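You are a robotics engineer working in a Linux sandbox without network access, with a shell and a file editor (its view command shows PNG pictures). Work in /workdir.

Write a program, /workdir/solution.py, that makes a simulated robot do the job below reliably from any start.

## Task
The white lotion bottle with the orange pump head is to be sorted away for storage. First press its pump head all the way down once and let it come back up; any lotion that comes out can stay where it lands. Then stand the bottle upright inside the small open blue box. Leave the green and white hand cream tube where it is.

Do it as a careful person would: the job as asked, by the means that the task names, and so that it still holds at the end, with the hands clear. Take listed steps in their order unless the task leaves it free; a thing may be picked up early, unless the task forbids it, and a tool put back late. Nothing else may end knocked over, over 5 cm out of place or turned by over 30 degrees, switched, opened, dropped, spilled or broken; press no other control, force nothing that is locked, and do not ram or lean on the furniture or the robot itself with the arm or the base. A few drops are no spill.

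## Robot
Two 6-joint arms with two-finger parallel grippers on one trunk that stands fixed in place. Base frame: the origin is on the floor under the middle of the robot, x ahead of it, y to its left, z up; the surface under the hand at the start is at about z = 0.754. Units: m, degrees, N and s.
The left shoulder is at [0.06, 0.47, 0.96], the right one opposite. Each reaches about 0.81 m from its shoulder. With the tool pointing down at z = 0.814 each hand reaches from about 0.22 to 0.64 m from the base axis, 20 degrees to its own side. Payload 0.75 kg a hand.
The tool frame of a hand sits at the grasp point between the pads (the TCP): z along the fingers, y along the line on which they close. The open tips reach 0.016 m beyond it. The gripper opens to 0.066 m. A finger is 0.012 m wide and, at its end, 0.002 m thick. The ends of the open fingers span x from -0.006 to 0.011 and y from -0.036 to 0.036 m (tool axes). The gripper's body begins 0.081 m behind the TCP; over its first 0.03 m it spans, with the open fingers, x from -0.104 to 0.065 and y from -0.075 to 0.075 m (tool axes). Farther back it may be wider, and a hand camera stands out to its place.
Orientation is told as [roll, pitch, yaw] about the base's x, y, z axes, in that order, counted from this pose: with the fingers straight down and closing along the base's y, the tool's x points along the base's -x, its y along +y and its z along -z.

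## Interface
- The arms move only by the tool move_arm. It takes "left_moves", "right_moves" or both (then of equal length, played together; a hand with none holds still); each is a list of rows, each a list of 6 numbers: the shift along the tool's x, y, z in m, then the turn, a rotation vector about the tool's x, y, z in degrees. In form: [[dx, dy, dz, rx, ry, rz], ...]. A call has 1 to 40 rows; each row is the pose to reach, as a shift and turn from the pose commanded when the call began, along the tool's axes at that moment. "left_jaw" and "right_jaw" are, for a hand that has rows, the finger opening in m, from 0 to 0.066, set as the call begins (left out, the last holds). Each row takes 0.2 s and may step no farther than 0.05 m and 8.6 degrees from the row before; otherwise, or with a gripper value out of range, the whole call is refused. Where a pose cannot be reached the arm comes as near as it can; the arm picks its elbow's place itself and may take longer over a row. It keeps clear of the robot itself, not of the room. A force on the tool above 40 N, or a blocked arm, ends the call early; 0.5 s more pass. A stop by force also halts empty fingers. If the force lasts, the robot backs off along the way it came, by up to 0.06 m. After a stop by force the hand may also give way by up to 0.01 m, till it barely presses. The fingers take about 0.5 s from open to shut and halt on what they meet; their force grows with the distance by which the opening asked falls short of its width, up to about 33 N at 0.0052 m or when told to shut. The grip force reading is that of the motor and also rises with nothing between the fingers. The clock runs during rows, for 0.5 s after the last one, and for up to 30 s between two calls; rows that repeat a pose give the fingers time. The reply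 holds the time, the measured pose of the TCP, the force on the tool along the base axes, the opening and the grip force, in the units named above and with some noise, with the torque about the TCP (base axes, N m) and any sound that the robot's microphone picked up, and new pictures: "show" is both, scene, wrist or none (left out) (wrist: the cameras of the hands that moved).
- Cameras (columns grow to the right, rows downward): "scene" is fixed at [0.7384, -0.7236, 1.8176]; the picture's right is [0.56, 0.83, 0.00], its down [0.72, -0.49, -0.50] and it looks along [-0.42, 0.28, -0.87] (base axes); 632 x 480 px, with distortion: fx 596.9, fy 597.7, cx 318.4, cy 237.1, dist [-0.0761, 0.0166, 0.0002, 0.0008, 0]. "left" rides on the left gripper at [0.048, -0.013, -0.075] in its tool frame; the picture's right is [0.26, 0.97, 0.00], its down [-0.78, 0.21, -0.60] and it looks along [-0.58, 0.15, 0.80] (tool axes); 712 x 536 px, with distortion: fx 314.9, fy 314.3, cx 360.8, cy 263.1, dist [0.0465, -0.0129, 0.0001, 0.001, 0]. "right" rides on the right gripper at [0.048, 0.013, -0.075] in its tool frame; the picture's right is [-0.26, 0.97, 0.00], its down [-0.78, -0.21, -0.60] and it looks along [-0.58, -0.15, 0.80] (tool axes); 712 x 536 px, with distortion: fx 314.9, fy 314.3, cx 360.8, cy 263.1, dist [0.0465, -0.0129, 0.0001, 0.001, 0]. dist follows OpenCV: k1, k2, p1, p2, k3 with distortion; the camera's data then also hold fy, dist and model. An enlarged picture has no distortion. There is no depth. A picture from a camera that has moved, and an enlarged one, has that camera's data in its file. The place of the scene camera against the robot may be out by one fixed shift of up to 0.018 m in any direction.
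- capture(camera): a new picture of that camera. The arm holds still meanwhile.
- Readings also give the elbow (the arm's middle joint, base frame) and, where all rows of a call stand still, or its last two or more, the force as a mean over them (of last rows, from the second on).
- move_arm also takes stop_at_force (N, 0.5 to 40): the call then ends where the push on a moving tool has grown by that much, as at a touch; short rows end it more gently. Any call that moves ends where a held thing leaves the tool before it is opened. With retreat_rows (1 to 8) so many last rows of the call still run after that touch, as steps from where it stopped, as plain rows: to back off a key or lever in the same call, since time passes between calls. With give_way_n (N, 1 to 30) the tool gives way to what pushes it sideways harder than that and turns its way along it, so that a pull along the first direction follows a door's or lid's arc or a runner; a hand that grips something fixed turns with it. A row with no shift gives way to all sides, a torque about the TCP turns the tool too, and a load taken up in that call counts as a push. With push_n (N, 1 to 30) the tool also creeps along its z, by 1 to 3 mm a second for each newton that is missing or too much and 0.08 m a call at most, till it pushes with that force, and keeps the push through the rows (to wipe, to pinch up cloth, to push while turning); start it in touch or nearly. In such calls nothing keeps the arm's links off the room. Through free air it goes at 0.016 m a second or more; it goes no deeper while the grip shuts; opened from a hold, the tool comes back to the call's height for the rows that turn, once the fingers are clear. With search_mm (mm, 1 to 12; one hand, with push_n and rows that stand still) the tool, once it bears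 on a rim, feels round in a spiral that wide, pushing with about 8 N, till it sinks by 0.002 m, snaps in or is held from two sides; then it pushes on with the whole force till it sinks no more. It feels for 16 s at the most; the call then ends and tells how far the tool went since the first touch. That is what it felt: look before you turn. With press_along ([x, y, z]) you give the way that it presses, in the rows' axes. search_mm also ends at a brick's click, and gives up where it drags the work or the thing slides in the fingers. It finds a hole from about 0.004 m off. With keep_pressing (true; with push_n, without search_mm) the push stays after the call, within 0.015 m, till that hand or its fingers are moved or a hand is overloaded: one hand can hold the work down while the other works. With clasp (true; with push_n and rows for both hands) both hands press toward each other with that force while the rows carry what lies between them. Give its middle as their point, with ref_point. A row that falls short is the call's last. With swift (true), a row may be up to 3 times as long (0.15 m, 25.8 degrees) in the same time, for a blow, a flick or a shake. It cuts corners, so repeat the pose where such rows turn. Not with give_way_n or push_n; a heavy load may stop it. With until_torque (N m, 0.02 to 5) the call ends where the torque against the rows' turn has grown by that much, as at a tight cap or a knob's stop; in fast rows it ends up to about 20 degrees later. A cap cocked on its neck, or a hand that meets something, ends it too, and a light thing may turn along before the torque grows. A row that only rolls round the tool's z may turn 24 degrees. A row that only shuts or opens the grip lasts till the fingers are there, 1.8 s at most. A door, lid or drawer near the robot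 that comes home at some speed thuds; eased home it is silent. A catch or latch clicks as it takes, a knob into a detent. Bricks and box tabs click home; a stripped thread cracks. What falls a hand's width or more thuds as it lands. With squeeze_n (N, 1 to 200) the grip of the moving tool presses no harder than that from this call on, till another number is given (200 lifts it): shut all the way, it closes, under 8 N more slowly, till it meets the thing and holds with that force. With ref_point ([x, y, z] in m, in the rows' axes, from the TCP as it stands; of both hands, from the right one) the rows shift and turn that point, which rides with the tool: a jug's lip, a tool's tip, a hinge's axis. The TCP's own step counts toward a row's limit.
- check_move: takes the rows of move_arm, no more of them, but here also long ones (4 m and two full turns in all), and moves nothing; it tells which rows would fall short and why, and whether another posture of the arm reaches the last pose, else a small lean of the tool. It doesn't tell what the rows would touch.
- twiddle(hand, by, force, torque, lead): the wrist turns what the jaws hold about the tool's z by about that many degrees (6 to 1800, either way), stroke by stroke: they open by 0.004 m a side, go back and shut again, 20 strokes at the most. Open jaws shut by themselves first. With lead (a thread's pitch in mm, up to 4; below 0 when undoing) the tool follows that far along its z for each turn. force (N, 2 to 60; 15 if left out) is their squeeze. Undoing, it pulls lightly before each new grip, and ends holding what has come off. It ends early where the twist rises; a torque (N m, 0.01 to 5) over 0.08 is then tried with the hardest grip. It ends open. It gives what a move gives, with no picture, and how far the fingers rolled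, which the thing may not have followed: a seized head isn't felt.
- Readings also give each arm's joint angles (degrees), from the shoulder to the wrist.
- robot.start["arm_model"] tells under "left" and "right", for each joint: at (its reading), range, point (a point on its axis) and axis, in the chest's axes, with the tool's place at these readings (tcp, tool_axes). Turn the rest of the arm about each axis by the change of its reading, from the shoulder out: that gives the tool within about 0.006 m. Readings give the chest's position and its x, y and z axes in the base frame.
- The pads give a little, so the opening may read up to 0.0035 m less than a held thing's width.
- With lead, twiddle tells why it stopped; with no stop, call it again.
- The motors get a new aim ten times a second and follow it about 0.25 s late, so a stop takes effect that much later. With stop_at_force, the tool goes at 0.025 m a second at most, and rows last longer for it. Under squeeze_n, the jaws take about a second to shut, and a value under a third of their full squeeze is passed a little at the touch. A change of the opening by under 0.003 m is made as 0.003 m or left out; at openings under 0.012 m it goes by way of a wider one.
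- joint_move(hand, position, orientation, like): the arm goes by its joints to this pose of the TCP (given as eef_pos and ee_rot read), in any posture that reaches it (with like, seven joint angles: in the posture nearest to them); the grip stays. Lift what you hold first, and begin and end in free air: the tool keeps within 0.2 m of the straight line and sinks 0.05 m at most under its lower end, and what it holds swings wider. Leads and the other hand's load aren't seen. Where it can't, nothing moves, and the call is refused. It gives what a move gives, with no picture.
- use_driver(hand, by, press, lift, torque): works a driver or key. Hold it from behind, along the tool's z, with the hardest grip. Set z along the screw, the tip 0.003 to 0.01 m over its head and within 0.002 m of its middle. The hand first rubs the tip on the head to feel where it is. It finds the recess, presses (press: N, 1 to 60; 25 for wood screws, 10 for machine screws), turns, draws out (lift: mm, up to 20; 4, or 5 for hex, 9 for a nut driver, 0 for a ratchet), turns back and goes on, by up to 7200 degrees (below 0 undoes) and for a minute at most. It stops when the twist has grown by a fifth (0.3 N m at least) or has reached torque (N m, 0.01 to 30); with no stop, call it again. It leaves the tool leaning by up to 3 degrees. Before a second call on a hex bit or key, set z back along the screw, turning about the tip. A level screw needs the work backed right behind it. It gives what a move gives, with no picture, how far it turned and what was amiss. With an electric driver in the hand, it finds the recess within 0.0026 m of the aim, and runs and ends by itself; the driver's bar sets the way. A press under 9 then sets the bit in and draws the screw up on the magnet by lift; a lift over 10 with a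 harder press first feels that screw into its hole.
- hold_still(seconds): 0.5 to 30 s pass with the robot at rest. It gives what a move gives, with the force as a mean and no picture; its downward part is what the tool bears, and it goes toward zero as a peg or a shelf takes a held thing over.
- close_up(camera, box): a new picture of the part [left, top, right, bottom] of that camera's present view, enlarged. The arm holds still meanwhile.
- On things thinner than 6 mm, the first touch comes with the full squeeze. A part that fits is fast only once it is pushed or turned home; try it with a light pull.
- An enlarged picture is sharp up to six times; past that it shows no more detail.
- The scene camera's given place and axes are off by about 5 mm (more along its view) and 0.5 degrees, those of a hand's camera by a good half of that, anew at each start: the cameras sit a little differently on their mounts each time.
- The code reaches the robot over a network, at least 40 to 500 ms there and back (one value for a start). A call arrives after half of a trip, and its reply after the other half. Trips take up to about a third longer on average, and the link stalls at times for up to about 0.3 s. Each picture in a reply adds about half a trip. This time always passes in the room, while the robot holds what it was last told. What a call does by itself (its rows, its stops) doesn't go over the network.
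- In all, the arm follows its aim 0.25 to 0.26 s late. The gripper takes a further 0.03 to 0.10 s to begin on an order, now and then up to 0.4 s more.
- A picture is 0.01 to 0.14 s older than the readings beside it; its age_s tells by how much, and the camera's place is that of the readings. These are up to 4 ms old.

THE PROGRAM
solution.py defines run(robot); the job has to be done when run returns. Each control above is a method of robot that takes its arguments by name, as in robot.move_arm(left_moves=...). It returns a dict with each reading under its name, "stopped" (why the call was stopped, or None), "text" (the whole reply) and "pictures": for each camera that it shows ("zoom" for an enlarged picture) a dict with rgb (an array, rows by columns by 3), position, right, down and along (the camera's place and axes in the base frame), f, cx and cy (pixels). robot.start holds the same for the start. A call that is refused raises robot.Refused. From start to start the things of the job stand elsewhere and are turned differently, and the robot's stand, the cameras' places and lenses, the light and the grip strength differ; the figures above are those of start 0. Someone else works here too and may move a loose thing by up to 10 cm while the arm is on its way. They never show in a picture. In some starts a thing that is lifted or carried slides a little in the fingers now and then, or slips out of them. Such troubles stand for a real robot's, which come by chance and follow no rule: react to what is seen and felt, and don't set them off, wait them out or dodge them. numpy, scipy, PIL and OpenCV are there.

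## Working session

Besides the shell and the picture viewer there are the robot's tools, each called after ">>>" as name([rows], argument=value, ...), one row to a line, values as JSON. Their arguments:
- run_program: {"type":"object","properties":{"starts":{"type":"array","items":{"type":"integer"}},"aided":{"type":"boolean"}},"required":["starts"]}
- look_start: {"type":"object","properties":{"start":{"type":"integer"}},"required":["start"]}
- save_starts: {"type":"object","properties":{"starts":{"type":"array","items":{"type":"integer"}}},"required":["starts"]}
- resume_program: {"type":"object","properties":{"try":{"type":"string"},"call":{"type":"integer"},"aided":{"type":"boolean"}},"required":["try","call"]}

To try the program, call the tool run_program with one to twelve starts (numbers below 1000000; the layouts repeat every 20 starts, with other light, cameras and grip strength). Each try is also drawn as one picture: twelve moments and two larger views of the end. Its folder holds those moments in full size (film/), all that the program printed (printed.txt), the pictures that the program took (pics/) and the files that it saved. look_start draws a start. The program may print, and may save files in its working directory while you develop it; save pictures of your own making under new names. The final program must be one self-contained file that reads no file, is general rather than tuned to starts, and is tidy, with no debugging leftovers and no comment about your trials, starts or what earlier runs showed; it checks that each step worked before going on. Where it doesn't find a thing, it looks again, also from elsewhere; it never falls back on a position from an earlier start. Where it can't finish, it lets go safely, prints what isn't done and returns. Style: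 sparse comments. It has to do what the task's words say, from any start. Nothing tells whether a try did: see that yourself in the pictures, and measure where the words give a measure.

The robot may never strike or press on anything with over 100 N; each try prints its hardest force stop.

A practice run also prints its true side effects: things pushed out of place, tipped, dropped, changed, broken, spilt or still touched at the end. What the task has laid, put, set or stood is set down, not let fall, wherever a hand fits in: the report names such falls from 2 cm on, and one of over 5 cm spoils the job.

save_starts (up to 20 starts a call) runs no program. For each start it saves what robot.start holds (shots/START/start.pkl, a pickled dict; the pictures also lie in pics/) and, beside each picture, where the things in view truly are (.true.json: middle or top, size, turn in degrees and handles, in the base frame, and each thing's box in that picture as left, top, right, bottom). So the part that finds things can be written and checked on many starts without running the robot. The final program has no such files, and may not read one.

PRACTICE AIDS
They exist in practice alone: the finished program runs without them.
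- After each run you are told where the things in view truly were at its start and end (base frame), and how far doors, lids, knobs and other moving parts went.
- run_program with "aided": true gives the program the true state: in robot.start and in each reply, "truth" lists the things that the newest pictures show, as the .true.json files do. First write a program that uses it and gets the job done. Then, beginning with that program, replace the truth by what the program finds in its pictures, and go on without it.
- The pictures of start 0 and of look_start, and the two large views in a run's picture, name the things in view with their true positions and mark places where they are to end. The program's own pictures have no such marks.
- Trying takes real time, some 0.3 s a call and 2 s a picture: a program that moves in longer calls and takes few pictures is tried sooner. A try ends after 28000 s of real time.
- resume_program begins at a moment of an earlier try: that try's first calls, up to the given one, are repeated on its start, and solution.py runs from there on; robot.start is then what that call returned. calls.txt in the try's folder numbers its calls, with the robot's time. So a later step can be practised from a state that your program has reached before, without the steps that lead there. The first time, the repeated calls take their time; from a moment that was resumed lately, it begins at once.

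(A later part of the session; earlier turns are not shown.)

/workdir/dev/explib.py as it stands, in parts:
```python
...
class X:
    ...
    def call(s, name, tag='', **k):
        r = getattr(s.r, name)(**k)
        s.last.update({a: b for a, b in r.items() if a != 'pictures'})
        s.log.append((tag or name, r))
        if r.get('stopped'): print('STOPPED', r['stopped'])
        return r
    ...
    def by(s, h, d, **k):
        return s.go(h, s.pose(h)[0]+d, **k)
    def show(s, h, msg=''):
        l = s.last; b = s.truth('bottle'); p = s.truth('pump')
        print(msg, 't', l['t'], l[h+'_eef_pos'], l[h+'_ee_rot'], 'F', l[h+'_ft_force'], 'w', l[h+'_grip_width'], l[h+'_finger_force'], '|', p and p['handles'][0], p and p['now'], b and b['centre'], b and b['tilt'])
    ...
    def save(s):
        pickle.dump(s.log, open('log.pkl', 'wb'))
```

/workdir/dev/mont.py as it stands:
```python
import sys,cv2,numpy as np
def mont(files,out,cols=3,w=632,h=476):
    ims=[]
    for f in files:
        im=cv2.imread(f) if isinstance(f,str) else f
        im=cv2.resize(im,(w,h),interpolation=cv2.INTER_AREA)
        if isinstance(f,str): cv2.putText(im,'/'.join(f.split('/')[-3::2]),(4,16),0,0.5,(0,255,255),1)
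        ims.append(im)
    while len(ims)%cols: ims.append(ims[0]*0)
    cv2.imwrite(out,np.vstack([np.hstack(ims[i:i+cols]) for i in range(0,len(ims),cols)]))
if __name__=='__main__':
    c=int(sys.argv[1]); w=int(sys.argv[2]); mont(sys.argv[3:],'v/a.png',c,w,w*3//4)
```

```bash
cd /workdir; cat dev/p2_arm.py
```

```text
UPPER_ARM, FOREARM, WRIST_TO_TCP = 0.306, 0.300, 0.200
TRUNK_FRONT, TRUNK_SIDE = 0.22, 0.62
FINGER_TIP = np.array([0.004, 0.0, 0.016])
PAD_MIDDLE = np.array([0.002, 0.0, 0.004])
CARRY_HEIGHT = BOX_HEIGHT + 0.018


class Setback(Exception):
    """A step didn't work; a fresh look and another attempt may help."""


class GiveUp(Exception):
    """The job can't be finished."""


def tool_axes(heading, tilt):
    """Fingers down, leaning by tilt degrees toward the heading and closing level."""
    return Rotation.from_euler("yz", [-tilt, heading], degrees=True).as_matrix() @ TOOL_DOWN


def picture_axes(picture):
    return np.array([picture["right"], picture["down"], picture["along"]])


class Camera:
    """The fixed scene camera; shift brings its given place in line with the arms."""

    def __init__(self, robot, name):
        self.robot, self.name = robot, name
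        self.first = robot.start["pictures"][name]
        self.shift = np.zeros(3)

    def place(self):
        return self.first["position"] + self.shift, picture_axes(self.first)

    def view(self, picture):
        return View(picture, *self.place())

    def look(self):
        return self.view(self.robot.capture(camera=self.name)["pictures"][self.name])

    def zoom(self, point, radius):
        position, axes = self.place()
        x, y, z = axes @ (point - position)
        rows, columns = self.first["rgb"].shape[:2]
        scale = self.first["f"] / max(z, 0.01)
        size = np.array([columns, rows])
        half = max(radius * scale / rows, 1 / 12) * size
        if half[1] > 0.42 * rows:
            return self.look()
        middle = np.clip([self.first["cx"] + x * scale, self.first["cy"] + y * scale], half, size - half)
        box = [int(v) for v in np.r_[middle - half, middle + half]]
        return self.view(self.robot.close_up(camera=self.name, box=box)["pictures"]["zoom"])

    def align(self, seen, known):
        self.shift = self.shift + known.collar - seen.collar


class Hand(Camera):
    """An arm with its gripper and camera; twist is the turn from the tool's read axes to its true ones."""

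    def __init__(self, robot, name):
        super().__init__(robot, name)
        start = robot.start
        self.shoulder = np.add(start["chest position"], start["arm_model"][name]["point"][1])
        self.twist = np.eye(3)
        self.note(start)
        self.mount = (self.first["position"] - self.position) @ self.read_axes
        self.mount_axes = picture_axes(self.first) @ self.read_axes
        self.finger_views = []
        self.learn_mount(self.first)

    def note(self, reply):
        self.position = np.array(reply[self.name + "_eef_pos"])
        self.read_axes = Rotation.from_euler("xyz", reply[self.name + "_ee_rot"], degrees=True).as_matrix() @ TOOL_DOWN
        self.force = np.array(reply[self.name + "_ft_force"])
        self.width = reply[self.name + "_grip_width"]

    @property
    def axes(self):
        return self.read_axes @ self.twist

    def point(self, offset):
        return self.position + self.axes @ offset

    def learn_mount(self, picture):
        if self.width > JAW_OPEN - 0.001 and picture["f"] == self.first["f"] and len(self.finger_views) < 4:
            self.finger_views.append(View(picture, self.mount, self.mount_axes))
            self.shift = mount_error(self.finger_views)

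    def place(self):
        return self.point(self.mount + self.shift), self.mount_axes @ self.axes.T

    def view(self, picture):
        self.read_axes = Rotation.from_matrix(picture_axes(picture).T @ self.mount_axes).as_matrix()
        self.position = picture["position"] - self.read_axes @ self.mount
        self.learn_mount(picture)
        view = super().view(picture)
        roots = [[[0.028, side * (self.width / 2 + y), -0.05] for y in (0.004, 0.04)] for side in (1, -1)]
        shapes = [np.vstack(pair) @ self.axes.T + self.position for pair in zip(fingers(self.width), roots)]
        view.clear[view.cover(shapes, 0.0004 * view.scale(self.position))] = 0
        return view

    def correct(self, rotation):
        self.twist = self.read_axes.T @ rotation @ self.axes

    def align(self, seen, known):
        eye = self.place()[0]
        rotation = Rotation.align_vectors([unit(known.collar - eye), known.axes[:, 2]],
                                          [unit(seen.collar - eye), seen.axes[:, 2]], [100, 1])[0]
        self.correct(rotation.as_matrix())
        eye = self.place()[0]
        moved = self.position + rotation.apply(seen.collar - self.position)
        moved = eye + unit(moved - eye) * np.linalg.norm(known.collar - eye)
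        self.correct(turn_between(unit(moved - self.position), unit(known.collar - self.position)))

    def heading(self, point):
        return bearing(point - self.shoulder)

    def strain(self, position, axes):
        """How awkward a pose is for this arm: about 0 where easy, infinite where it is not to be used."""
        wrist = position - WRIST_TO_TCP * axes[:, 2] - self.shoulder
        span = np.linalg.norm(wrist)
        if span > 0.595 or flat(wrist) < 0.13:
            return np.inf
        fold = np.arccos((span ** 2 + FOREARM ** 2 - UPPER_ARM ** 2) / (2 * span * FOREARM))
        slope = np.arctan2(wrist[2], flat(wrist)) - fold
        below_forearm = unit(wrist * [1, 1, 0]) * np.sin(slope) - UP * np.cos(slope)
        bend = np.degrees(np.arcsin(np.clip(axes[:, 2] @ below_forearm, -1, 1)))
        if bend < 5:
            return np.inf
        return (max(0, span - 0.54) / 0.03) ** 3 + (max(0, 20 - bend) / 12) ** 2 \
            + (max(0, 0.22 - flat(wrist)) / 0.05) ** 2

    def play(self, poses, jaw=None, **options):
        """Passes through poses, one to a row; tells why the call stopped early, if it did."""
        rows = [np.r_[(position - self.position) @ self.read_axes,
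                      np.degrees(rotvec(self.read_axes.T @ axes @ self.twist.T))].tolist() for position, axes in poses]
        options[self.name + "_moves"] = rows
        if jaw is not None:
            options[self.name + "_jaw"] = jaw
        reply = self.robot.move_arm(**options)
        self.note(reply)
        return reply["stopped"]

    def move(self, position, axes=None, pace=0.03, rest=1, **options):
        """Goes straight to a pose, easing in and out, at no more than pace metres a row."""
        shift = position - self.position
        swing = np.zeros(3) if axes is None else rotvec(axes @ self.axes.T)
        count = int(np.clip(np.ceil(1.5 * max(np.linalg.norm(shift) / pace, np.linalg.norm(swing) / 0.12)), 1, 38))
        shares = [t * t * (3 - 2 * t) for t in np.arange(1, count + 1) / count] + [1] * rest
        stopped = self.play([(self.position + s * shift, turn(s * swing) @ self.axes) for s in shares[:40]], **options)
        if stopped:
            raise Setback(f"the {self.name} hand was stopped: {stopped}")

    def settle(self, position, axes, within=0.003, **options):
        """Moves, then takes out what the soft joints leave over."""
        self.move(position, axes, **options)
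        for _ in range(3):
            miss, swing = position - self.position, rotvec(axes @ self.axes.T)
            if max(np.linalg.norm(miss), 0.1 * np.linalg.norm(swing)) < within:
                break
            if np.linalg.norm(miss) > 0.05:
                raise Setback(f"the {self.name} hand fell short")
            self.move(self.position + 0.8 * miss, turn(0.8 * swing) @ self.axes, pace=0.015)

    def step_down(self, depth, line, axes):
        """Aims lower by depth while steering toward the vertical through line; gives how far the hand sank."""
        height = self.position[2]
        sideways = np.clip(line - self.position, -0.004, 0.004) * [0.8, 0.8, 0]
        self.move(self.position + sideways - depth * UP, turn(0.7 * rotvec(axes @ self.axes.T)) @ self.axes, rest=2)
        return height - self.position[2]

    def set_jaw(self, width):
        self.move(self.position, rest=3, jaw=width)


@dataclass
class Carry:
    hand: Hand
    tilt: float
    headings: np.ndarray
    path: np.ndarray
    cost: float


def nozzle_room(bottle, axes):
    """The least gap between nozzle and fingers as these come in open along their axis and shut on the collar."""
    nozzle = np.array([[x, y, z - COLLAR_MID] for x, w, low in ((0.02, 0.008, 0.195), (0.029, 0.0065, 0.195),
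                                                               (0.0375, 0.005, 0.188))
                       for y in (-w, w) for z in (low, HEAD_TOP)])
    x, y, z = (nozzle @ bottle.axes.T @ axes + PAD_MIDDLE).T
    back = np.arange(0, 0.07, 0.01)[:, None]
    half_gap = np.where(back > 0, JAW_OPEN / 2 - 0.003, COLLAR_RADIUS)
    from_tip = FINGER_TIP[2] - z - back
    return np.max([np.abs(x - PAD_MIDDLE[0]) - 0.006 - 0.33 * from_tip, half_gap - np.abs(y), -from_tip], 0).min()


def tube_room(foot, axes, tubes):
    """The least gap between a tube and the underside of the gripper that holds the standing bottle."""
    underside = np.array([[0.065, -0.03, -0.081], [0.065, 0.03, -0.081], [0.035, -0.075, -0.06],
                          [0.035, 0.075, -0.06], [0.065, 0, -0.12]])
    points = (underside - PAD_MIDDLE) @ axes.T + foot + COLLAR_MID * UP
    above = points[:, 2] - foot[2] - TUBE_HEIGHT
    return min([np.maximum(above, np.linalg.norm((points - tube)[:, :2], axis=1) - TUBE_RADIUS - 0.02).min()
                for tube in tubes], default=1.0)


def carry_paths(start, end, tubes):
    """Ways for the bottle's foot that keep clear of the tube and the trunk, with a cost for each."""
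    t = np.linspace(0, 1, 9)[:, None]
    across = unit(np.cross(UP, end - start))
    for bulge in (0, 0.05, -0.05, 0.1, -0.1, 0.16, -0.16):
        path = start + t * (end - start) + 4 * t * (1 - t) * bulge * across
        gaps = [np.linalg.norm((path - tube)[:, :2], axis=1) for tube in tubes]
        by_tube = any(gap.min() < min(BODY_RADIUS + TUBE_RADIUS + 0.03, gap[0], gap[-1]) - 0.004 for gap in gaps)
        front = min(TRUNK_FRONT + BODY_RADIUS + 0.03, start[0], end[0])
        by_trunk = np.any((path[:, 0] < front - 0.002) & (np.abs(path[:, 1]) < TRUNK_SIDE + 0.06))
        if not by_tube and not by_trunk:
            yield path, 5 * abs(bulge)


def plan_carry(hand, bottle, end, tubes):
    """The easiest way for a hand to take the bottle by its collar and stand it at end."""
    start = bottle.at(0)
    best = Carry(hand, 0, None, None, np.inf)
    for path, detour in list(carry_paths(start, end, tubes))[:2]:
        for tilt in range(0, 75, 5):
            def strain(foot, heading, lifts=(0, CARRY_HEIGHT)):
                axes = tool_axes(heading, tilt)
                if 0 in lifts and tube_room(foot, axes, tubes) < 0.02:
                    return np.inf
                return max(hand.strain(foot + (COLLAR_MID + lift) * UP - axes @ PAD_MIDDLE, axes) for lift in lifts)

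            fixed = detour + ((tilt - 25) / 40) ** 2 + strain(end, hand.heading(end))
            for skew in sorted(range(-60, 61, 10), key=abs):
                if fixed + (skew / 45) ** 2 >= best.cost:
                    break
                headings = np.array([hand.heading(foot) for foot in path]) + np.linspace(skew, 0, len(path))
                room = nozzle_room(bottle, tool_axes(headings[0], tilt))
                cost = fixed + (skew / 45) ** 2 + (max(0, 0.008 - room) / 0.003) ** 2 + strain(start, headings[0])
                if room > 0.002 and cost < best.cost and \
                        all(strain(*pair, lifts=[CARRY_HEIGHT]) < np.inf for pair in zip(path, headings)):
                    best = Carry(hand, tilt, headings, path, cost)
    return best


def plan_leg(hands, bottle, box, tubes):
    """The next carry: into the box, or to a spot on the way from where a second grip gets there more easily."""
    start = bottle.at(0)
    best = min((plan_carry(hand, bottle, box.centre, tubes) for hand in hands), key=lambda plan: plan.cost)
    least, final = best.cost - 2.5, True
    for distance in np.arange(0.05, flat(box.centre - start) - 0.14, 0.03):
        spot = start + distance * unit(box.centre - start)
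        if least < 0 or any(flat(spot - tube) < 0.11 for tube in tubes):
            continue
        for hand in hands:
            first = plan_carry(hand, bottle, spot, tubes)
            if first.cost < least:
                yaw = np.radians(first.headings[-1] - first.headings[0])
                moved = Bottle(spot + COLLAR_MID * UP, turn(yaw * UP) @ bottle.axes)
                cost = first.cost + min(plan_carry(other, moved, box.centre, tubes).cost for other in hands)
                if cost < least:
                    best, least, final = first, cost, False
    if best.cost == np.inf:
        raise GiveUp("no arm can bring the bottle to the box")
    return best, final


def plan_press(hands, bottle):
    options = []
    for hand in hands:
        for tilt in range(5, 65, 5):
            axes = tool_axes(hand.heading(bottle.collar), tilt)
            position = bottle.at(HEAD_TOP + 0.02) - axes @ FINGER_TIP
            options.append((hand.strain(position, axes) + (tilt / 35) ** 2, hand, axes))
    cost, hand, axes = min(options, key=lambda option: option[0])
    if cost == np.inf:
        raise GiveUp("no arm reaches the pump")
    return hand, axes
```

```bash
cd /workdir; cat dev/p3_job.py; cat dev/wrap.py; cat dev/build.sh; cat dev/show.py; ls runs
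```

```text
def recentred(view, guess, reach):
    """The guess, shifted across the view onto the largest orange patch within reach of it."""
    middle = guess.at(0.185)
    for _, pixel in orange_patches(view):
        shift = (pixel - view.project(middle)) @ view.axes[:2] / view.scale(middle)
        if np.linalg.norm(shift) < reach:
            return replace(guess, collar=guess.collar + shift)
    return guess


def good(found, least):
    return found is not None and found.quality >= least


class Job:
    def __init__(self, robot):
        self.robot = robot
        self.scene = Camera(robot, "scene")
        self.hands = [Hand(robot, "left"), Hand(robot, "right")]
        self.table_z = ROUGH_TABLE_Z
        self.bottle = self.box = None
        self.tubes = []
        self.holder = self.grip = None
        self.pressed = self.stored = False

    def other(self, hand):
        return self.hands[hand is self.hands[0]]

    # Looking

    def search_views(self):
        """The scene camera's view, then the hands' views from more and more places."""
        yield self.scene, self.scene.look()
        for inward in (45, 0, -40):
            for hand in self.hands:
                heading = np.radians(-inward * np.sign(hand.shoulder[1]))
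                spot = hand.shoulder + 0.55 * np.array([np.cos(heading), np.sin(heading), 0])
                self.stand_by(hand, np.r_[spot[:2], self.table_z + 0.1])
                yield hand, hand.look()
            yield self.scene, self.scene.look()

    def find_bottle(self):
        for camera, view in self.search_views():
            for _, pixel in orange_patches(view)[:3]:
                middle = view.on_level(pixel, self.table_z + 0.185)
                if flat(middle) > 1.3:
                    continue
                fixed = camera is self.scene
                seen = fit_pump(camera.zoom(middle, 0.07), Bottle(middle - 0.02 * UP, np.eye(3)),
                                [0.04, 0.04, 0.012 if fixed else 0.03], 1 if fixed else 5, any_yaw=True)
                if good(seen, 0.5):
                    self.bottle = replace(seen, axes=turn_between(seen.axes[:, 2], UP) @ seen.axes)
                    if not fixed:
                        self.adopt(camera, seen)
                    return
        raise GiveUp("no upright bottle is to be seen")

    def find_box(self):
        for camera, view in self.search_views():
            blue = view.coloured((208, 232), 0.42, 0.06)
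            for _, pixel in blobs(blue & ~view.cover([self.bottle.place(BODY)], 3), 10)[:4]:
                guess = view.on_level(pixel, self.table_z + 0.03) - 0.03 * UP
                if flat(guess) < 1.3:
                    rough = fit_box(view, guess, 0.09, self.bottle)
                    if good(rough, 0.12):
                        self.box = fit_box(camera.zoom(rough.centre + 0.03 * UP, 0.11), rough.centre, 0.03, self.bottle)
                        if good(self.box, 0.3):
                            return
        raise GiveUp("the blue box is not to be seen")

    def note_tube(self, view):
        tube = find_tube(view, self.table_z)
        if tube is not None:
            self.tubes = self.tubes[-1:] + [tube]

    def adopt(self, hand, seen):
        """Takes over a hand's sight of the standing bottle; its seeming lean is the hand's own."""
        level = turn_between(seen.axes[:, 2], UP)
        hand.correct(level)
        self.bottle = Bottle(hand.position + level @ (seen.collar - hand.position), level @ seen.axes, seen.sunk)

    def inspect(self, hand, first=False):
        view = hand.look()
        seen = None if first else fit_pump(view, self.bottle, 0.01, 1.5)
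        if not good(seen, 0.6):
            seen = fit_pump(view, recentred(view, self.bottle, 0.12), 0.03, 4, any_yaw=True)
        if not good(seen, 0.55) or seen.lean > 14:
            raise Setback("the bottle doesn't stand where it was seen")
        before = self.bottle
        self.adopt(hand, seen)
        if np.linalg.norm(self.bottle.collar - before.collar) > (0.06 if first else 0.018) \
                or self.bottle.axes[:, 0] @ before.axes[:, 0] < np.cos(np.radians(20)):
            raise Setback("the bottle has moved")

    def box_from(self, camera):
        """The box as a camera at a distance sees it against the bottle, whose place the arms know."""
        middle = self.bottle.at(0.185)
        fixed = camera is self.scene
        doubt = 0.045 if fixed else 0.015 + 0.13 * np.linalg.norm(middle - camera.place()[0])
        view = camera.zoom(middle, 0.03 + doubt)
        seen = fit_pump(view, recentred(view, self.bottle, 0.02 + doubt), 0.01, 1 if fixed else 4)
        if good(seen, 0.3):
            camera.align(seen, self.bottle)
        elif not fixed:
            return None
        view = camera.zoom(self.box.centre + 0.04 * UP, 0.17)
        box = fit_box(view, np.r_[self.box.centre[:2], self.table_z], 0.14, self.bottle)
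        return box if good(box, 0.2) else None

    def locate_box(self, cameras):
        """Joins the cameras' sights of the box, each surer across its view than along it."""
        sights = [(camera, self.box_from(camera)) for camera in cameras]
        sights = sorted([s for s in sights if s[1] is not None], key=lambda s: -s[1].quality)
        if not sights:
            return False
        best = sights[0][1]
        weight, total = np.zeros((2, 2)), np.zeros(2)
        for camera, box in sights:
            if flat(box.centre - best.centre) < 0.025:
                along = unit((box.centre - camera.place()[0])[:2])
                share = np.eye(2) - 0.7 * np.outer(along, along)
                weight, total = weight + share, total + share @ box.centre[:2]
        self.box = replace(best, centre=np.r_[np.linalg.solve(weight, total), self.table_z])
        return True

    # Moving

    def withdraw(self, hand):
        """Backs a low hand out along its fingers, then up past the pump."""
        for direction, most in ((-hand.axes[:, 2], 0.09), (UP, 0.2)):
            lack = self.table_z + HEAD_TOP + 0.035 - hand.point(FINGER_TIP)[2]
            if lack > 0.005:
                hand.move(hand.position + direction * min(most, lack / max(direction[2], 0.1)), pace=0.015)

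    def stand_by(self, hand, watch):
        """Parks a hand high and near its shoulder, with its camera on a point."""
        self.withdraw(hand)
        distance = flat(watch - hand.shoulder)
        out = np.clip(distance - 0.3, 0.22, 0.3)
        position = hand.shoulder + out * unit((watch - hand.shoulder) * [1, 1, 0])
        position[2] = self.table_z + 0.36
        slant = np.degrees(np.arctan2(distance - out + 0.07, position[2] + 0.05 - watch[2]))
        hand.move(position, tool_axes(hand.heading(watch), np.clip(slant - 26, 0, 45)), pace=0.04, jaw=JAW_OPEN)

    def close_in(self, hand, axes, aim, within, first=False):
        """Brings the hand to aim(bottle) under its own camera."""
        for attempt in range(4):
            hand.settle(aim(self.bottle), axes, within, pace=0.035 if first else 0.015)
            self.inspect(hand, first and attempt == 0)
            if np.linalg.norm(aim(self.bottle) - hand.position) < 1.5 * within:
                return
        if np.linalg.norm(aim(self.bottle) - hand.position) > 3 * within:
            raise Setback("the hand doesn't come to rest at the bottle")

    # Pressing

    def press_pump(self):
        hand, axes = plan_press(self.hands, self.bottle)
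        self.stand_by(self.other(hand), self.bottle.at(0.1))

        def over(height, back=0.0):
            return lambda bottle: bottle.at(HEAD_TOP + height, 0.002) - axes @ (FINGER_TIP + [0, 0, back])

        self.close_in(hand, axes, over(0.025, 0.04), 0.01, first=True)
        self.close_in(hand, axes, over(0.018), 0.003)
        self.table_z = self.bottle.at(0)[2]
        hand.set_jaw(0)
        touch = over(0)(self.bottle)
        try:
            self.push_home(hand, axes, touch)
        finally:
            self.ease_off(hand, axes, touch)
        self.close_in(hand, axes, over(0.025, 0.02), 0.01, first=True)

    def push_home(self, hand, axes, touch):
        """Pushes down in small steps till the head is seen to be down and the hand sinks no further."""
        sunk, stalls = 0.0, 0
        for _ in range(30):
            sank = hand.step_down(0.005, touch, axes)
            depth = touch[2] - hand.position[2]
            hard = hand.force[2] > 33 or np.linalg.norm(hand.force) > 36
            stalls = stalls + 1 if sank < 0.001 else 0
            if depth > 0.007 or hard:
                guess = replace(self.bottle, sunk=float(np.clip(depth, 0, STROKE)))
                seen = fit_pump(hand.look(), guess, 0.005, 2, pressed=True)
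                if not good(seen, 0.3):
                    raise Setback("the pump isn't under the fingers")
                sunk = seen.sunk
                if sunk > STROKE - 0.0015 and (stalls > 1 or hard or depth > STROKE + 0.008):
                    self.pressed = True
                    return
                if hard or depth > STROKE + 0.012:
                    break
        raise Setback(f"the pump went down only {1000 * sunk:.0f} mm")

    def ease_off(self, hand, axes, touch):
        for _ in range(10):
            if hand.position[2] > touch[2] + 0.01:
                break
            hand.step_down(-0.015, touch, axes)
        hand.set_jaw(JAW_OPEN)

    # Carrying

    def take(self, plan):
        hand, axes = plan.hand, tool_axes(plan.headings[0], plan.tilt)

        def behind(back, height=0.0):
            return lambda bottle: bottle.collar + height * UP - axes @ (PAD_MIDDLE + [0, 0, back])

        back = min(0.08 / -axes[2, 2], 0.13)
        self.close_in(hand, axes, behind(back, 0.09 + back * axes[2, 2]), 0.006, first=True)
        self.close_in(hand, axes, behind(0.06), 0.004)
        self.close_in(hand, axes, behind(0.02), 0.003)
        self.close_in(hand, axes, behind(0), 0.002)
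        hand.set_jaw(0)
        self.holder = hand
        self.hold(self.bottle)
        self.check_grip()

    def hold(self, bottle):
        hand = self.holder
        self.bottle = bottle
        self.grip = Bottle((bottle.collar - hand.position) @ hand.axes, hand.axes.T @ bottle.axes)

    def held(self):
        return Bottle(self.holder.point(self.grip.collar), self.holder.axes @ self.grip.axes)

    def check_grip(self):
        hand = self.holder
        view = hand.look()
        seen = fit_pump(view, self.held(), 0.006, 4)
        if abs(hand.width - 2 * COLLAR_RADIUS) > 0.006 or not good(seen, 0.4):
            raise Setback("the collar isn't in the grip")
        self.hold(seen)

    def pose_for(self, foot, heading):
        """The tool's pose that holds the bottle upright with its foot at a place."""
        axes = turn_between(self.held().axes[:, 2], UP) @ self.holder.axes
        axes = turn(np.radians(heading + 90 - bearing(axes[:, 1])) * UP) @ axes
        return foot - axes @ self.grip.at(0), axes

    def carry(self, plan, final):
        hand = plan.hand
        lift = np.r_[0, 0, self.table_z + CARRY_HEIGHT]
        stops = [foot * [1, 1, 0] + lift for foot in [self.bottle.at(0), *plan.path[1:]]]
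        hand.settle(*self.pose_for(stops[0], plan.headings[0]), 0.005, pace=0.015)
        self.check_grip()
        for k in (2, 4, 6, 8):
            hand.move(*self.pose_for(stops[k], plan.headings[k]), pace=0.02)
        hand.settle(*self.pose_for(stops[-1], plan.headings[-1]))
        spot = plan.path[-1]
        for _ in range(3 * final):
            self.check_grip()
            if not self.locate_box([self.other(hand), self.scene]):
                raise Setback("the box is hidden")
            spot = self.box.centre + BOX_FLOOR * UP
            miss = flat(spot - self.bottle.at(0))
            hand.settle(*self.pose_for(spot * [1, 1, 0] + lift, hand.heading(spot)), pace=0.02)
            if miss < 0.012:
                break
        self.set_down(spot)

    def set_down(self, spot):
        hand = self.holder
        position, axes = self.pose_for(spot, hand.heading(spot))
        blocked = 0.0
        for _ in range(25):
            left = hand.position[2] - position[2]
            step = float(np.clip(left - 0.002, 0.004, 0.014))
            sank = hand.step_down(step, position, axes)
            blocked = blocked + step - sank if sank < 0.4 * step else 0.0
            if blocked > (0.005 if left < 0.012 else 0.018) or left < -0.012:
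                break
        if hand.position[2] - position[2] > 0.015:
            raise Setback("the bottle came down on something")
        self.release()

    def release(self):
        hand, self.bottle = self.holder, self.held()
        position, axes = hand.position, hand.axes
        hand.move(position + 0.002 * UP, rest=3, jaw=JAW_OPEN)
        self.holder = None
        hand.settle(position - 0.02 * axes[:, 2], axes, 0.005, pace=0.01)
        self.withdraw(hand)

    def store_bottle(self):
        self.find_box()
        self.locate_box([self.scene])
        self.note_tube(self.scene.look())
        plan, final = plan_leg(self.hands, self.bottle, self.box, self.tubes)
        self.stand_by(self.other(plan.hand), plan.path[-1] + 0.12 * UP)
        self.take(plan)
        self.table_z = self.bottle.at(0)[2]
        self.carry(plan, final)
        self.inspect(plan.hand, first=True)
        if final and self.locate_box([self.other(plan.hand), self.scene]):
            self.stored = flat(self.bottle.at(0) - self.box.centre) < 0.03

    def work(self):
        self.find_bottle()
        for _ in range(6):
            try:
                if not self.pressed:
                    self.press_pump()
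                self.store_bottle()
                if self.stored:
                    return
            except Setback as setback:
                print("Trying again:", setback)
                if self.holder:
                    raise GiveUp("holding")
                for hand in self.hands:
                    self.withdraw(hand)
                self.find_bottle()


def run(robot):
    job = Job(robot)
    try:
        job.work()
    except (GiveUp, Setback, robot.Refused) as trouble:
        print("Stopping:", trouble)
    print("pressed", job.pressed, "stored", job.stored)


# ---- development wrapper ----
import pickle as _pk, time as _time
np.set_printoptions(precision=1, suppress=True, linewidth=220)
_run = run
_D = {'log': [], 'pic': 0, 'truth': {}, 'fits': [], 'job': None}
def _say(*a): _D['log'].append(' '.join(str(x) for x in a))
def _true():
    T = _D['truth']
    if ' pump' not in T or 'ottle' not in T: return None
    top = np.array(T[' pump']['handles'][0]); mid = np.array(T['ottle']['centre'])
    ax = -np.array(T[' pump']['axis']); ax = unit(ax + unit(top - mid))
    return Bottle((mid + ax * 0.0765 + top + ax * (T[' pump']['now'] - 0.04)) / 2, turn_between(UP, ax) @ turn(UP * np.radians(T['ottle']['yaw'] + 180)), T[' pump']['now'])
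class _Proxy:
    def __init__(s, r): s.r = r; s.start = r.start; s.Refused = r.Refused; s.keep(r.start)
    def keep(s, r):
        for t in r.get('truth') or []: _D['truth'][t['name'][-5:]] = t
    def __getattr__(s, n):
        def f(**k):
            r = getattr(s.r, n)(**k); s.keep(r); _D['pic'] += 1
            if r.get('pictures'): _D['picture'] = list(r['pictures'].values())[0]
            if n == 'move_arm':
                h = 'left' if 'left_moves' in k else 'right'; b = _true()
                extra = [l for l in r['text'].split('\n') if not l.startswith(('t:', 'left', 'right', 'chest', 'stop'))]
                _say('  #%d' % _D['pic'], r['t'], h[0], len(k[h + '_moves']), np.array(r[h + '_eef_pos']) * 1000, np.array(r[h + '_ee_rot']), 'F', np.array(r[h + '_ft_force']), 'w', r[h + '_grip_width'], r[h + '_finger_force'], (r['stopped'] or '')[:70], extra or '',
                     '' if b is None else '| %s lean %.1f sunk %.1f' % (b.collar * 1000, b.lean, b.sunk * 1000))
                _D['maxF'] = max(_D.get('maxF', 0), np.linalg.norm(r[h + '_ft_force']))
            return r
        return f
_fp, _fb = fit_pump, fit_box
def _keep(kind, view, a, k):
    _D['fits'].append(dict(kind=kind, call=_D['pic'], picture=_D.get('picture'), position=view.position, axes=view.axes, clear=np.packbits(view.clear), a=[vars(x) if isinstance(x, Bottle) else x for x in a], k=k, truth=dict(_D['truth']), held=_D['job'].holder is not None))
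def fit_pump(view, *a, **k):
    r = _fp(view, *a, **k); b = _true(); _keep('pump', view, a, k)
    _say('  #%d pump' % _D['pic'], None if r is None else 'q%.2f %s lean %.1f sunk %.1f' % (r.quality, r.collar * 1000, r.lean, r.sunk * 1000), '' if r is None or b is None else 'err %s' % ((r.collar - b.collar) * 1000))
    return r
def fit_box(view, *a, **k):
    r = _fb(view, *a, **k); b = _true(); _keep('box', view, a, k); e = ''
    if b is not None and 'd box' in _D['truth']:
        x = np.array(_D['truth']['d box']['top']); e = 'err %s relerr %s' % ((r.centre - x)[:2] * 1000, (r.centre - a[2].at(0) - x + b.at(0))[:2] * 1000)
    _say('  #%d box q%.2f' % (_D['pic'], r.quality), r.centre * 1000, 'from', view.position * 100, e)
    return r
def _trace(cls, name):
    g = getattr(cls, name)
    def f(s, *a, **k):
        _D['job'] = s
        _say(name, *[x.name if isinstance(x, Camera) else ('%s tilt %d heads %s cost %.1f' % (x.hand.name, x.tilt, x.headings[[0, -1]], x.cost) if isinstance(x, Carry) else '') for x in a])
        try: r = g(s, *a, **k)
        except Exception as e: _say('!!', name, repr(e)); raise
        b = _true()
        if b is not None and s.bottle is not None and name in ('inspect', 'check_grip', 'locate_box'):
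            _say('  =', name, 'collar err', (s.bottle.collar - b.collar) * 1000, 'foot err', (s.bottle.at(0) - b.at(0)) * 1000,
                 'FUSED %s' % ((s.box.centre - s.bottle.at(0) - _D['truth']['d box']['top'] + b.at(0))[:2] * 1000) if name == 'locate_box' else '')
        if name == 'check_grip': _say('  grip', s.grip.collar * 1000, s.grip.axes[:, 2] * 57.3)
        return r
    setattr(cls, name, f)
for _n in 'find_bottle find_box inspect locate_box stand_by press_pump push_home ease_off take check_grip carry set_down release store_bottle put_back right_bottle'.split():
    if hasattr(Job, _n): _trace(Job, _n)
def run(robot):
    t = _time.process_time()
    try: _run(_Proxy(robot))
    finally:
        print('maxF %.0f cpu %.0f' % (_D.get('maxF', 0), _time.process_time() - t))
        if _D['job']: _say('mount', [h.shift * 1000 for h in _D['job'].hands], 'twist', [np.degrees(rotvec(h.twist)) for h in _D['job'].hands])
        open('trace.txt', 'w').write('\n'.join(_D['log']) + '\n'); _pk.dump(_D['fits'], open('fits.pkl', 'wb'))
cd /workdir
cat dev/p1_vision.py dev/p2_arm.py dev/p3_job.py > dev/final.py
if [ "$1" = final ]; then cp dev/final.py solution.py; else cat dev/final.py dev/wrap.py $1 > solution.py; fi
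python3 -c "import ast;ast.parse(open('solution.py').read())"; wc -l dev/final.py
import sys,pickle
exec(open('/workdir/dev/p1_vision.py').read())
sys.path.insert(0,'/workdir/dev')
from mont import mont
np.set_printoptions(precision=1,suppress=True,linewidth=200)
def load(f):
    v=View(f['picture'],f['position'],f['axes']); v.clear=np.unpackbits(f['clear'])[:v.clear.size].reshape(v.clear.shape)
    return v,[Bottle(**x) if isinstance(x,dict) else x for x in f['a']]
def draw(f,gain=330):
    v,a=load(f); im=np.ascontiguousarray((v.rgb[...,::-1]*gain).clip(0,255).astype(np.uint8)); im[v.clear==0,0]=90
    def hull(p,c): cv2.polylines(im,[cv2.convexHull(v.project(p).round().astype(np.int32))],True,c,1)
    if f['kind']=='pump':
        r=fit_pump(v,*a,**f['k'])
        for q in pump_outline(v,a[0].at(.185))[1]: cv2.circle(im,tuple(q.round().astype(int).tolist()),2,(0,255,0),-1)
        if r:
            for p in r.pump()+[r.place(BODY)]: hull(p,(255,255,0))
    else:
        r=fit_box(v,*a,**f['k']); c=np.array([[1,1,0],[-1,1,0],[-1,-1,0],[1,-1,0]])*BOX_HALF@turn(UP*r.yaw).T+r.centre
        hull(c,(0,255,0)); hull(c+BOX_HEIGHT*UP,(0,255,0)); hull(a[2].place(BODY),(255,255,0))
    cv2.putText(im,'#%d q%.2f'%(f['call'],r.quality if r else -1),(5,25),0,.8,(0,255,255),2); return im
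if __name__=='__main__':
    ims=[]
    for arg in sys.argv[1:]:
        run,calls=arg.split(':'); F=pickle.load(open(f'/workdir/runs/{run}/fits.pkl','rb'))
        for c in calls.split(','): ims.append(draw([f for f in F if f['call']==int(c)][-1]))
    n=min(3,len(ims)) if len(ims)!=4 else 2; mont(ims,'/workdir/v/a.png',n,560,420)
002_start1
003_start0
004_start11
004_start4
004_start5
005_start1
005_start16
```

```bash
cd /workdir; grep -n "pump q\|^take\|!!" runs/005_start16/trace.txt | sed -n 1,60p; python3 dev/show.py 005_start16:55,57
```

```text
2:  #2 pump q0.91 [467.9  -7.5 916.6] lean 0.4 sunk 0.0 err [-7.1  5.5  5.9]
8:  #5 pump q0.97 [476.6 -16.2 912.8] lean 1.7 sunk 0.0 err [ 1.6 -3.2  2.1]
12:  #7 pump q0.98 [474.2 -11.7 911.8] lean 0.2 sunk -0.0 err [-0.8  1.3  1.1]
25:  #18 pump q0.98 [474.2  -9.9 911.6] lean 0.1 sunk 7.7 err [-1.8  1.4  0.9]
27:  #20 pump q0.98 [474.2 -10.5 911.5] lean 0.1 sunk 8.7 err [-1.8  1.5  0.9]
29:  #22 pump q0.98 [473.9 -10.9 911.4] lean 0.1 sunk 11.1 err [-2.1  1.1  0.6]
31:  #24 pump q0.98 [473.9 -10.9 911.4] lean 0.1 sunk 11.1 err [-2.1  1.5  0.6]
33:  #26 pump q0.98 [474.6 -10.2 911.3] lean 0.2 sunk 12.8 err [-1.4  1.8  0.6]
35:  #28 pump q0.98 [474.5 -10.4 911.3] lean 0.2 sunk 12.9 err [-1.5  1.6  0.6]
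37:  #30 pump q0.98 [474.2 -10.7 911.4] lean 0.2 sunk 13.0 err [-1.8  2.3  0.6]
48:  #39 pump q0.97 [474.4 -12.2 912.5] lean 0.2 sunk -0.0 err [-1.6  0.8  1.7]
55:  #42 pump q0.91 [468.1  -7.4 916.8] lean 0.4 sunk -0.0 err [-7.9  5.6  6. ]
60:take right tilt 45 heads [ 7.8 26.4] cost 1.1
66:  #50 pump q0.95 [478.6  -5.6 921.2] lean 2.2 sunk -0.0 err [ 2.6  7.4 10.5]
71:  #53 pump q0.85 [474.5  -6.4 917.5] lean 0.2 sunk -0.0 err [-1.5  6.6  6.7]
75:  #55 pump q0.70 [474.6  -6.1 917. ] lean 0.1 sunk -0.0 err [-1.4  6.9  6.2]
79:  #57 pump q0.58 [474.9  -6.2 916.6] lean 0.4 sunk -0.0 err [-1.1  6.8  5.9]
80:  #57 pump q0.08 [450.8  -1.1 909.7] lean 4.3 sunk -0.0 err [-25.2  11.9  -1.1]
81:!! inspect Setback("the bottle doesn't stand where it was seen")
82:!! take Setback("the bottle doesn't stand where it was seen")
83:!! store_bottle Setback("the bottle doesn't stand where it was seen")
87:  #61 pump q0.96 [474.6 -12.5 912.6] lean 0.5 sunk 0.0 err [-1.4  0.5  1.9]
93:  #64 pump q0.96 [474.5 -12.6 912.5] lean 0.5 sunk 0.0 err [-1.5  0.4  1.8]
98:take right tilt 45 heads [ 7.8 26.4] cost 1.0
101:  #69 pump q0.96 [475.2  -6.6 918.2] lean 0.1 sunk 0.0 err [-0.8  6.4  7.5]
107:  #73 pump q0.92 [474.6  -6.1 917.4] lean 0.1 sunk 0.0 err [-1.4  6.9  6.7]
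112:  #76 pump q0.69 [474.4  -5.9 916.8] lean 0.1 sunk 0.0 err [-1.6  7.1  6. ]
116:  #78 pump q0.56 [474.7  -6.4 916.6] lean 0.3 sunk 0.0 err [-1.3  6.6  5.8]
117:  #78 pump q0.07 [451.4  -2.1 911.1] lean 6.5 sunk 0.0 err [-24.6  10.9   0.4]
118:!! inspect Setback("the bottle doesn't stand where it was seen")
119:!! take Setback("the bottle doesn't stand where it was seen")
120:!! store_bottle Setback("the bottle doesn't stand where it was seen")
124:  #82 pump q0.94 [474.7 -12.5 912.7] lean 0.4 sunk 0.0 err [-1.3  0.5  2. ]
130:  #85 pump q0.94 [474.6 -12.5 912.7] lean 0.4 sunk 0.0 err [-1.4  0.5  2. ]
135:take right tilt 45 heads [ 7.8 26.4] cost 1.0
138:  #90 pump q0.96 [474.7  -6.4 918. ] lean 0.2 sunk 0.0 err [-1.3  6.6  7.2]
143:  #93 pump q0.93 [474.1  -6.3 917.5] lean 0.4 sunk 0.0 err [-1.9  6.7  6.7]
147:  #95 pump q0.70 [474.7  -6.  916.7] lean 0.2 sunk 0.0 err [-1.3  7.   6. ]
151:  #97 pump q0.57 [474.6  -6.3 916.8] lean 0.1 sunk -0.0 err [-1.4  6.7  6. ]
152:  #97 pump q0.06 [449.5  -2.1 910.1] lean 7.2 sunk 0.0 err [-26.5  10.9  -0.7]
153:!! inspect Setback("the bottle doesn't stand where it was seen")
154:!! take Setback("the bottle doesn't stand where it was seen")
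155:!! store_bottle Setback("the bottle doesn't stand where it was seen")
159:  #101 pump q0.95 [475.  -12.3 913.2] lean 0.5 sunk 0.0 err [-1.   0.7  2.5]
165:  #104 pump q0.95 [474.7 -12.5 912.9] lean 0.5 sunk 0.0 err [-1.3  0.5  2.1]
170:take right tilt 45 heads [ 7.8 26.4] cost 1.1
173:  #109 pump q0.96 [474.9  -6.3 917.8] lean 0.2 sunk 0.0 err [-1.1  6.7  7.1]
179:  #113 pump q0.91 [474.5  -6.3 917.4] lean 0.2 sunk 0.0 err [-1.5  6.7  6.7]
183:  #115 pump q0.67 [474.5  -6.2 916.8] lean 0.2 sunk 0.0 err [-1.5  6.8  6. ]
187:  #117 pump q0.60 [474.9  -6.1 916.4] lean 0.4 sunk 0.0 err [-1.1  6.9  5.7]
188:  #117 pump q0.08 [451.4  -1.5 910.1] lean 5.1 sunk 0.0 err [-24.6  11.5  -0.6]
189:!! inspect Setback("the bottle doesn't stand where it was seen")
190:!! take Setback("the bottle doesn't stand where it was seen")
191:!! store_bottle Setback("the bottle doesn't stand where it was seen")
195:  #121 pump q0.96 [475.3 -12.2 913.7] lean 0.5 sunk 0.0 err [-0.7  0.8  3. ]
201:  #124 pump q0.95 [475.  -12.3 913.2] lean 0.5 sunk 0.0 err [-1.   0.7  2.5]
206:take right tilt 45 heads [ 7.8 26.4] cost 1.1
209:  #129 pump q0.96 [475.3  -6.7 918.1] lean 0.1 sunk 0.0 err [-0.7  6.3  7.3]
214:  #132 pump q0.89 [474.3  -6.2 917.4] lean 0.3 sunk 0.0 err [-1.7  6.8  6.7]
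218:  #134 pump q0.70 [474.5  -6.2 917. ] lean 0.1 sunk 0.0 err [-1.5  6.8  6.3]
```

```bash
cd /workdir; sed -n '/^take/,$p' runs/005_start1/trace.txt | cut -c1-230
```

```text
take left tilt 45 heads [-84.2 -43.5] cost 1.0
  #126 114.7 l 12 [ 354.   135.5 1016.5] [  0.7 -46.1 -85.1] F [ 12.4 -11.6   0. ] w 0.0659  ['stops so far: 1, the hardest at 40 N'] | [359.   48.  910.7] lean 0.0 sunk -0.0
  #127 115.7 l 2 [ 351.5  137.6 1010.6] [ -0.1 -45.6 -84.3] F [13.1 -8.6  0.7] w 0.0659  ['stops so far: 1, the hardest at 40 N'] | [359.   48.  910.7] lean 0.0 sunk -0.0
inspect left 
  #128 pump q0.94 [354.6  50.1 911.4] lean 0.2 sunk 0.0 err [-4.4  2.1  0.7]
  = inspect collar err [-4.1  2.3  0.5] foot err [-4.1  2.3  0.5] 
  #129 116.8 l 2 [ 345.7  132.  1007.9] [  0.4 -45.  -84.8] F [12.  -5.9  1. ] w 0.0659  ['stops so far: 1, the hardest at 40 N'] | [359.   48.  910.7] lean 0.0 sunk -0.0
inspect left 
  #130 pump q0.92 [355.   50.2 911.4] lean 0.1 sunk 0.0 err [-4.   2.2  0.6]
  = inspect collar err [-3.8  2.2  0.6] foot err [-3.8  2.2  0.6] 
  #131 119.1 l 8 [346.   96.4 963.4] [ -0.2 -45.4 -83.6] F [-8.5  8.7  0.8] w 0.0659  ['stops so far: 1, the hardest at 40 N'] | [359.   48.  910.7] lean 0.0 sunk -0.0
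  #132 120.1 l 2 [349.8  93.7 958.9] [ -0.2 -44.8 -84.3] F [-11.6   8.1  -1.2] w 0.0659  ['stops so far: 1, the hardest at 40 N'] | [359.   48.  910.7] lean 0.0 sunk -0.0
inspect left 
  #133 pump q0.90 [356.3  49.7 912.2] lean 0.4 sunk 0.0 err [-2.7  1.7  1.5]
  = inspect collar err [-2.5  1.4  1.7] foot err [-2.5  1.4  1.7] 
  #134 122.0 l 6 [356.   67.4 929.9] [ -0.6 -44.5 -84. ] F [-8.4 10.3  1.4] w 0.0659  ['stops so far: 1, the hardest at 40 N'] | [359.   48.  910.7] lean 0.0 sunk -0.0
inspect left 
  #135 pump q0.82 [357.5  49.6 912.9] lean 0.1 sunk 0.0 err [-1.5  1.6  2.1]
  = inspect collar err [-1.5  1.6  2.1] foot err [-1.5  1.6  2.1] 
  #136 123.5 l 4 [358.1  50.8 917.6] [ -1.1 -44.8 -83.3] F [-9.2 11.4  1.2] w 0.0659  ['stops so far: 1, the hardest at 40 N'] | [359.   48.  910.7] lean 0.0 sunk -0.0
inspect left 
  #137 pump q0.76 [358.1  49.4 912.9] lean 0.1 sunk 0.0 err [-0.9  1.4  2.2]
  = inspect collar err [-0.9  1.4  2.2] foot err [-0.9  1.4  2.2] 
  #138 125.4 l 4 [358.3  50.7 917.5] [ -1.2 -44.7 -83.2] F [-10.   10.5   1.6] w 0.0324  ['stops so far: 1, the hardest at 40 N'] | [359.   48.  910.7] lean 0.0 sunk -0.0
check_grip
  #139 pump q0.70 [358.   49.2 913. ] lean 0.2 sunk -0.0 err [-1.   1.2  2.2]
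  = check_grip collar err [-1.   1.2  2.2] foot err [-0.5  1.3  2.2] 
  grip [ 2.6 -0.4  4.6] [-40.6  -0.5 -40.4]
carry left tilt 45 heads [-84.2 -43.5] cost 1.0 
  #140 127.9 l 9 [358.   50.8 961. ] [ -3.1 -42.2 -82.2] F [  0.1   0.2 -14.9] w 0.0209  ['stops so far: 1, the hardest at 40 N'] | [357.   53.3 924.2] lean 1.1 sunk -0.0
  #141 129.6 l 4 [359.1  48.8 993.1] [ -1.4 -45.6 -83.3] F [ 2.2 -3.4  1.9] w 0.0 stopped in row 4 (left hand): the held thing left the tool; the commanded pose is now the measured one ['stops so far: 1, the hardest at 40 N', 'sto
!! carry Setback('the left hand was stopped: stopped in row 4 (left hand): the held thing left the tool; the commanded pose is now the measured one')
!! store_bottle Setback('the left hand was stopped: stopped in row 4 (left hand): the held thing left the tool; the commanded pose is now the measured one')
mount [array([-0.1,  2.4, -3.6]), array([ 1.2, -0.4, -1.1])] twist [array([-0.4, -0.3,  0.3]), array([0., 0., 0.])]
```

View /workdir/v/a.png

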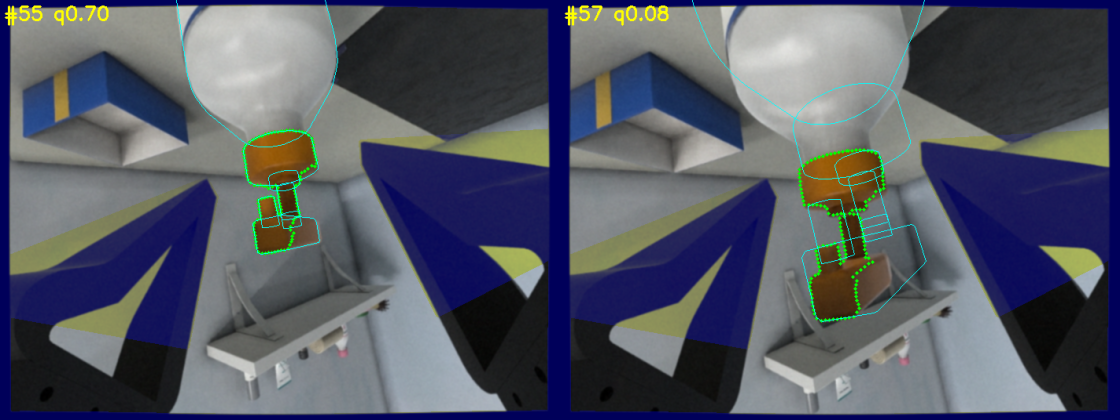

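```bash
cd /workdir; cat dev/explib.py; cat dev/e2.py; sed -n 132,145p runs/005_start1/calls.txt | cut -c1-200; ls runs/005_start1; ls runs/005_start1/pics | tail
```

```text
import numpy as np, pickle
from scipy.spatial.transform import Rotation as Rot
np.set_printoptions(precision=4, suppress=True, linewidth=200)
R0 = np.diag([-1., 1., -1.])
SH = {'left': np.array([0.06, 0.47, 0.96]), 'right': np.array([0.06, -0.47, 0.96])}
def tool_R(az, tilt, roll=0):
    return Rot.from_euler('z', az, degrees=True).as_matrix() @ Rot.from_euler('y', -tilt, degrees=True).as_matrix() @ R0 @ Rot.from_euler('z', roll, degrees=True).as_matrix()
class X:
    def __init__(s, robot):
        s.r = robot; s.last = dict(robot.start); s.log = [('start', robot.start)]
    def call(s, name, tag='', **k):
        r = getattr(s.r, name)(**k)
        s.last.update({a: b for a, b in r.items() if a != 'pictures'})
        s.log.append((tag or name, r))
        if r.get('stopped'): print('STOPPED', r['stopped'])
        return r
    def pose(s, h):
        return np.array(s.last[h+'_eef_pos']), Rot.from_euler('xyz', s.last[h+'_ee_rot'], degrees=True).as_matrix() @ R0
    def truth(s, n):
        for t in s.last['truth']:
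            if t['name'].endswith(n): return t
    def go(s, h, p, R=None, step=0.03, astep=7, hold=0, tag='', **k):
        p0, R_0 = s.pose(h)
        R = R_0 if R is None else R
        d = R_0.T @ (np.array(p)-p0); w = Rot.from_matrix(R_0.T @ R).as_rotvec(degrees=True)
        n = int(max(1, np.ceil(np.linalg.norm(d)/step), np.ceil(np.linalg.norm(w)/astep)))
        rows = [list(map(float, np.r_[d, w]*(i+1)/n)) for i in range(n)]
        rows += [rows[-1]]*hold
        if 'jaw' in k: k[h+'_jaw'] = k.pop('jaw')
        return s.call('move_arm', tag, **{h+'_moves': rows}, **k)
    def by(s, h, d, **k):
        return s.go(h, s.pose(h)[0]+d, **k)
    def show(s, h, msg=''):
        l = s.last; b = s.truth('bottle'); p = s.truth('pump')
        print(msg, 't', l['t'], l[h+'_eef_pos'], l[h+'_ee_rot'], 'F', l[h+'_ft_force'], 'w', l[h+'_grip_width'], l[h+'_finger_force'], '|', p and p['handles'][0], p and p['now'], b and b['centre'], b and b['tilt'])
    def zoom(s, cam, x, rad, tag=''):
        if cam == 'scene': p = s.r.start['pictures']['scene']
        else:
            p = dict(s.r.start['pictures'][cam]); st = s.r.start
            p0 = np.array(st[cam+'_eef_pos']); Ra = Rot.from_euler('xyz', st[cam+'_ee_rot'], degrees=True).as_matrix() @ R0
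            p1, Rb = s.pose(cam); D = Rb @ Ra.T
            p['position'] = p1+D@(p['position']-p0)
            for a in ('right', 'down', 'along'): p[a] = D@p[a]
        d = np.array(x)-p['position']; z = d@p['along']
        u, v = p['cx']+p['f']*(d@p['right'])/z, p['cy']+p['f']*(d@p['down'])/z
        H, W = p['rgb'].shape[:2]; b = min(H/2, rad*p['f']/z); a = b*W/H
        u = np.clip(u, a, W-a); v = np.clip(v, b, H-b)
        return s.call('close_up', tag, camera=cam, box=[int(u-a), int(v-b), int(u+a), int(v+b)])
    def save(s):
        pickle.dump(s.log, open('log.pkl', 'wb'))
def run(robot):
    x = X(robot); h = 'left'
    top = np.array(x.truth('pump')['handles'][0]); box = np.array(x.truth('card box')['top'])
    x.zoom('scene', top-[0, 0, 0.1], 0.125, 'bottle')
    x.zoom('scene', top-[0, 0, 0.03], 0.05, 'head')
    x.zoom('scene', box+[0, 0, 0.02], 0.09, 'box')
    d = top-SH[h]; az = np.degrees(np.arctan2(d[1], d[0]))
    c = robot.start['pictures']['scene']['position']
    for tilt, back, up in ((30, 0.03, 0.05), (60, 0.07, 0.04), (80, 0.09, 0.035)):
        R = tool_R(az, tilt); u = np.array([np.cos(np.radians(az)), np.sin(np.radians(az)), 0])
        for k in range(2):
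            x.go(h, top-u*back+[0, 0, up], R, hold=2, **({'show': 'wrist'} if k else {})); x.show(h, 'view')
    p = x.pose(h)[0]
    x.zoom('scene', p-x.pose(h)[1][:, 2]*0.07, 0.13, 'hand')
    x.save()
132 120.1 s move_arm
133 120.1 s capture
134 122.0 s move_arm
135 122.0 s capture
136 123.5 s move_arm
137 123.6 s capture
138 125.4 s move_arm
139 125.5 s capture
140 127.9 s move_arm
141 129.6 s move_arm
calls.txt
film
film.png
fits.pkl
pics
printed.txt
solution.py
trace.txt
149_left.json
149_left.png
152_left.json
152_left.png
154_left.json
154_left.png
157_left.json
157_left.png
159_left.json
159_left.png
```

```bash
cd /workdir; cat > dev/e3.py <<'E'
def run(robot):
    x = X(robot); h = 'left'
    print(robot.start.keys())
    x.call('hold_still', seconds=0.5)
    x.show(h, 'begin')
    x.by(h, [0, 0, 0], hold=3, jaw=0); x.show(h, 'shut')
    x.by(h, [0, 0, 0], hold=3, show='wrist'); x.show(h, 'shut')
    for i in range(9):
        x.by(h, [0, 0, 0.012], hold=1, **({'show': 'wrist'} if i % 2 else {})); x.show(h, 'up')
    x.save()
E
cat dev/explib.py dev/e3.py > solution.py
```

```text
(no output)
```

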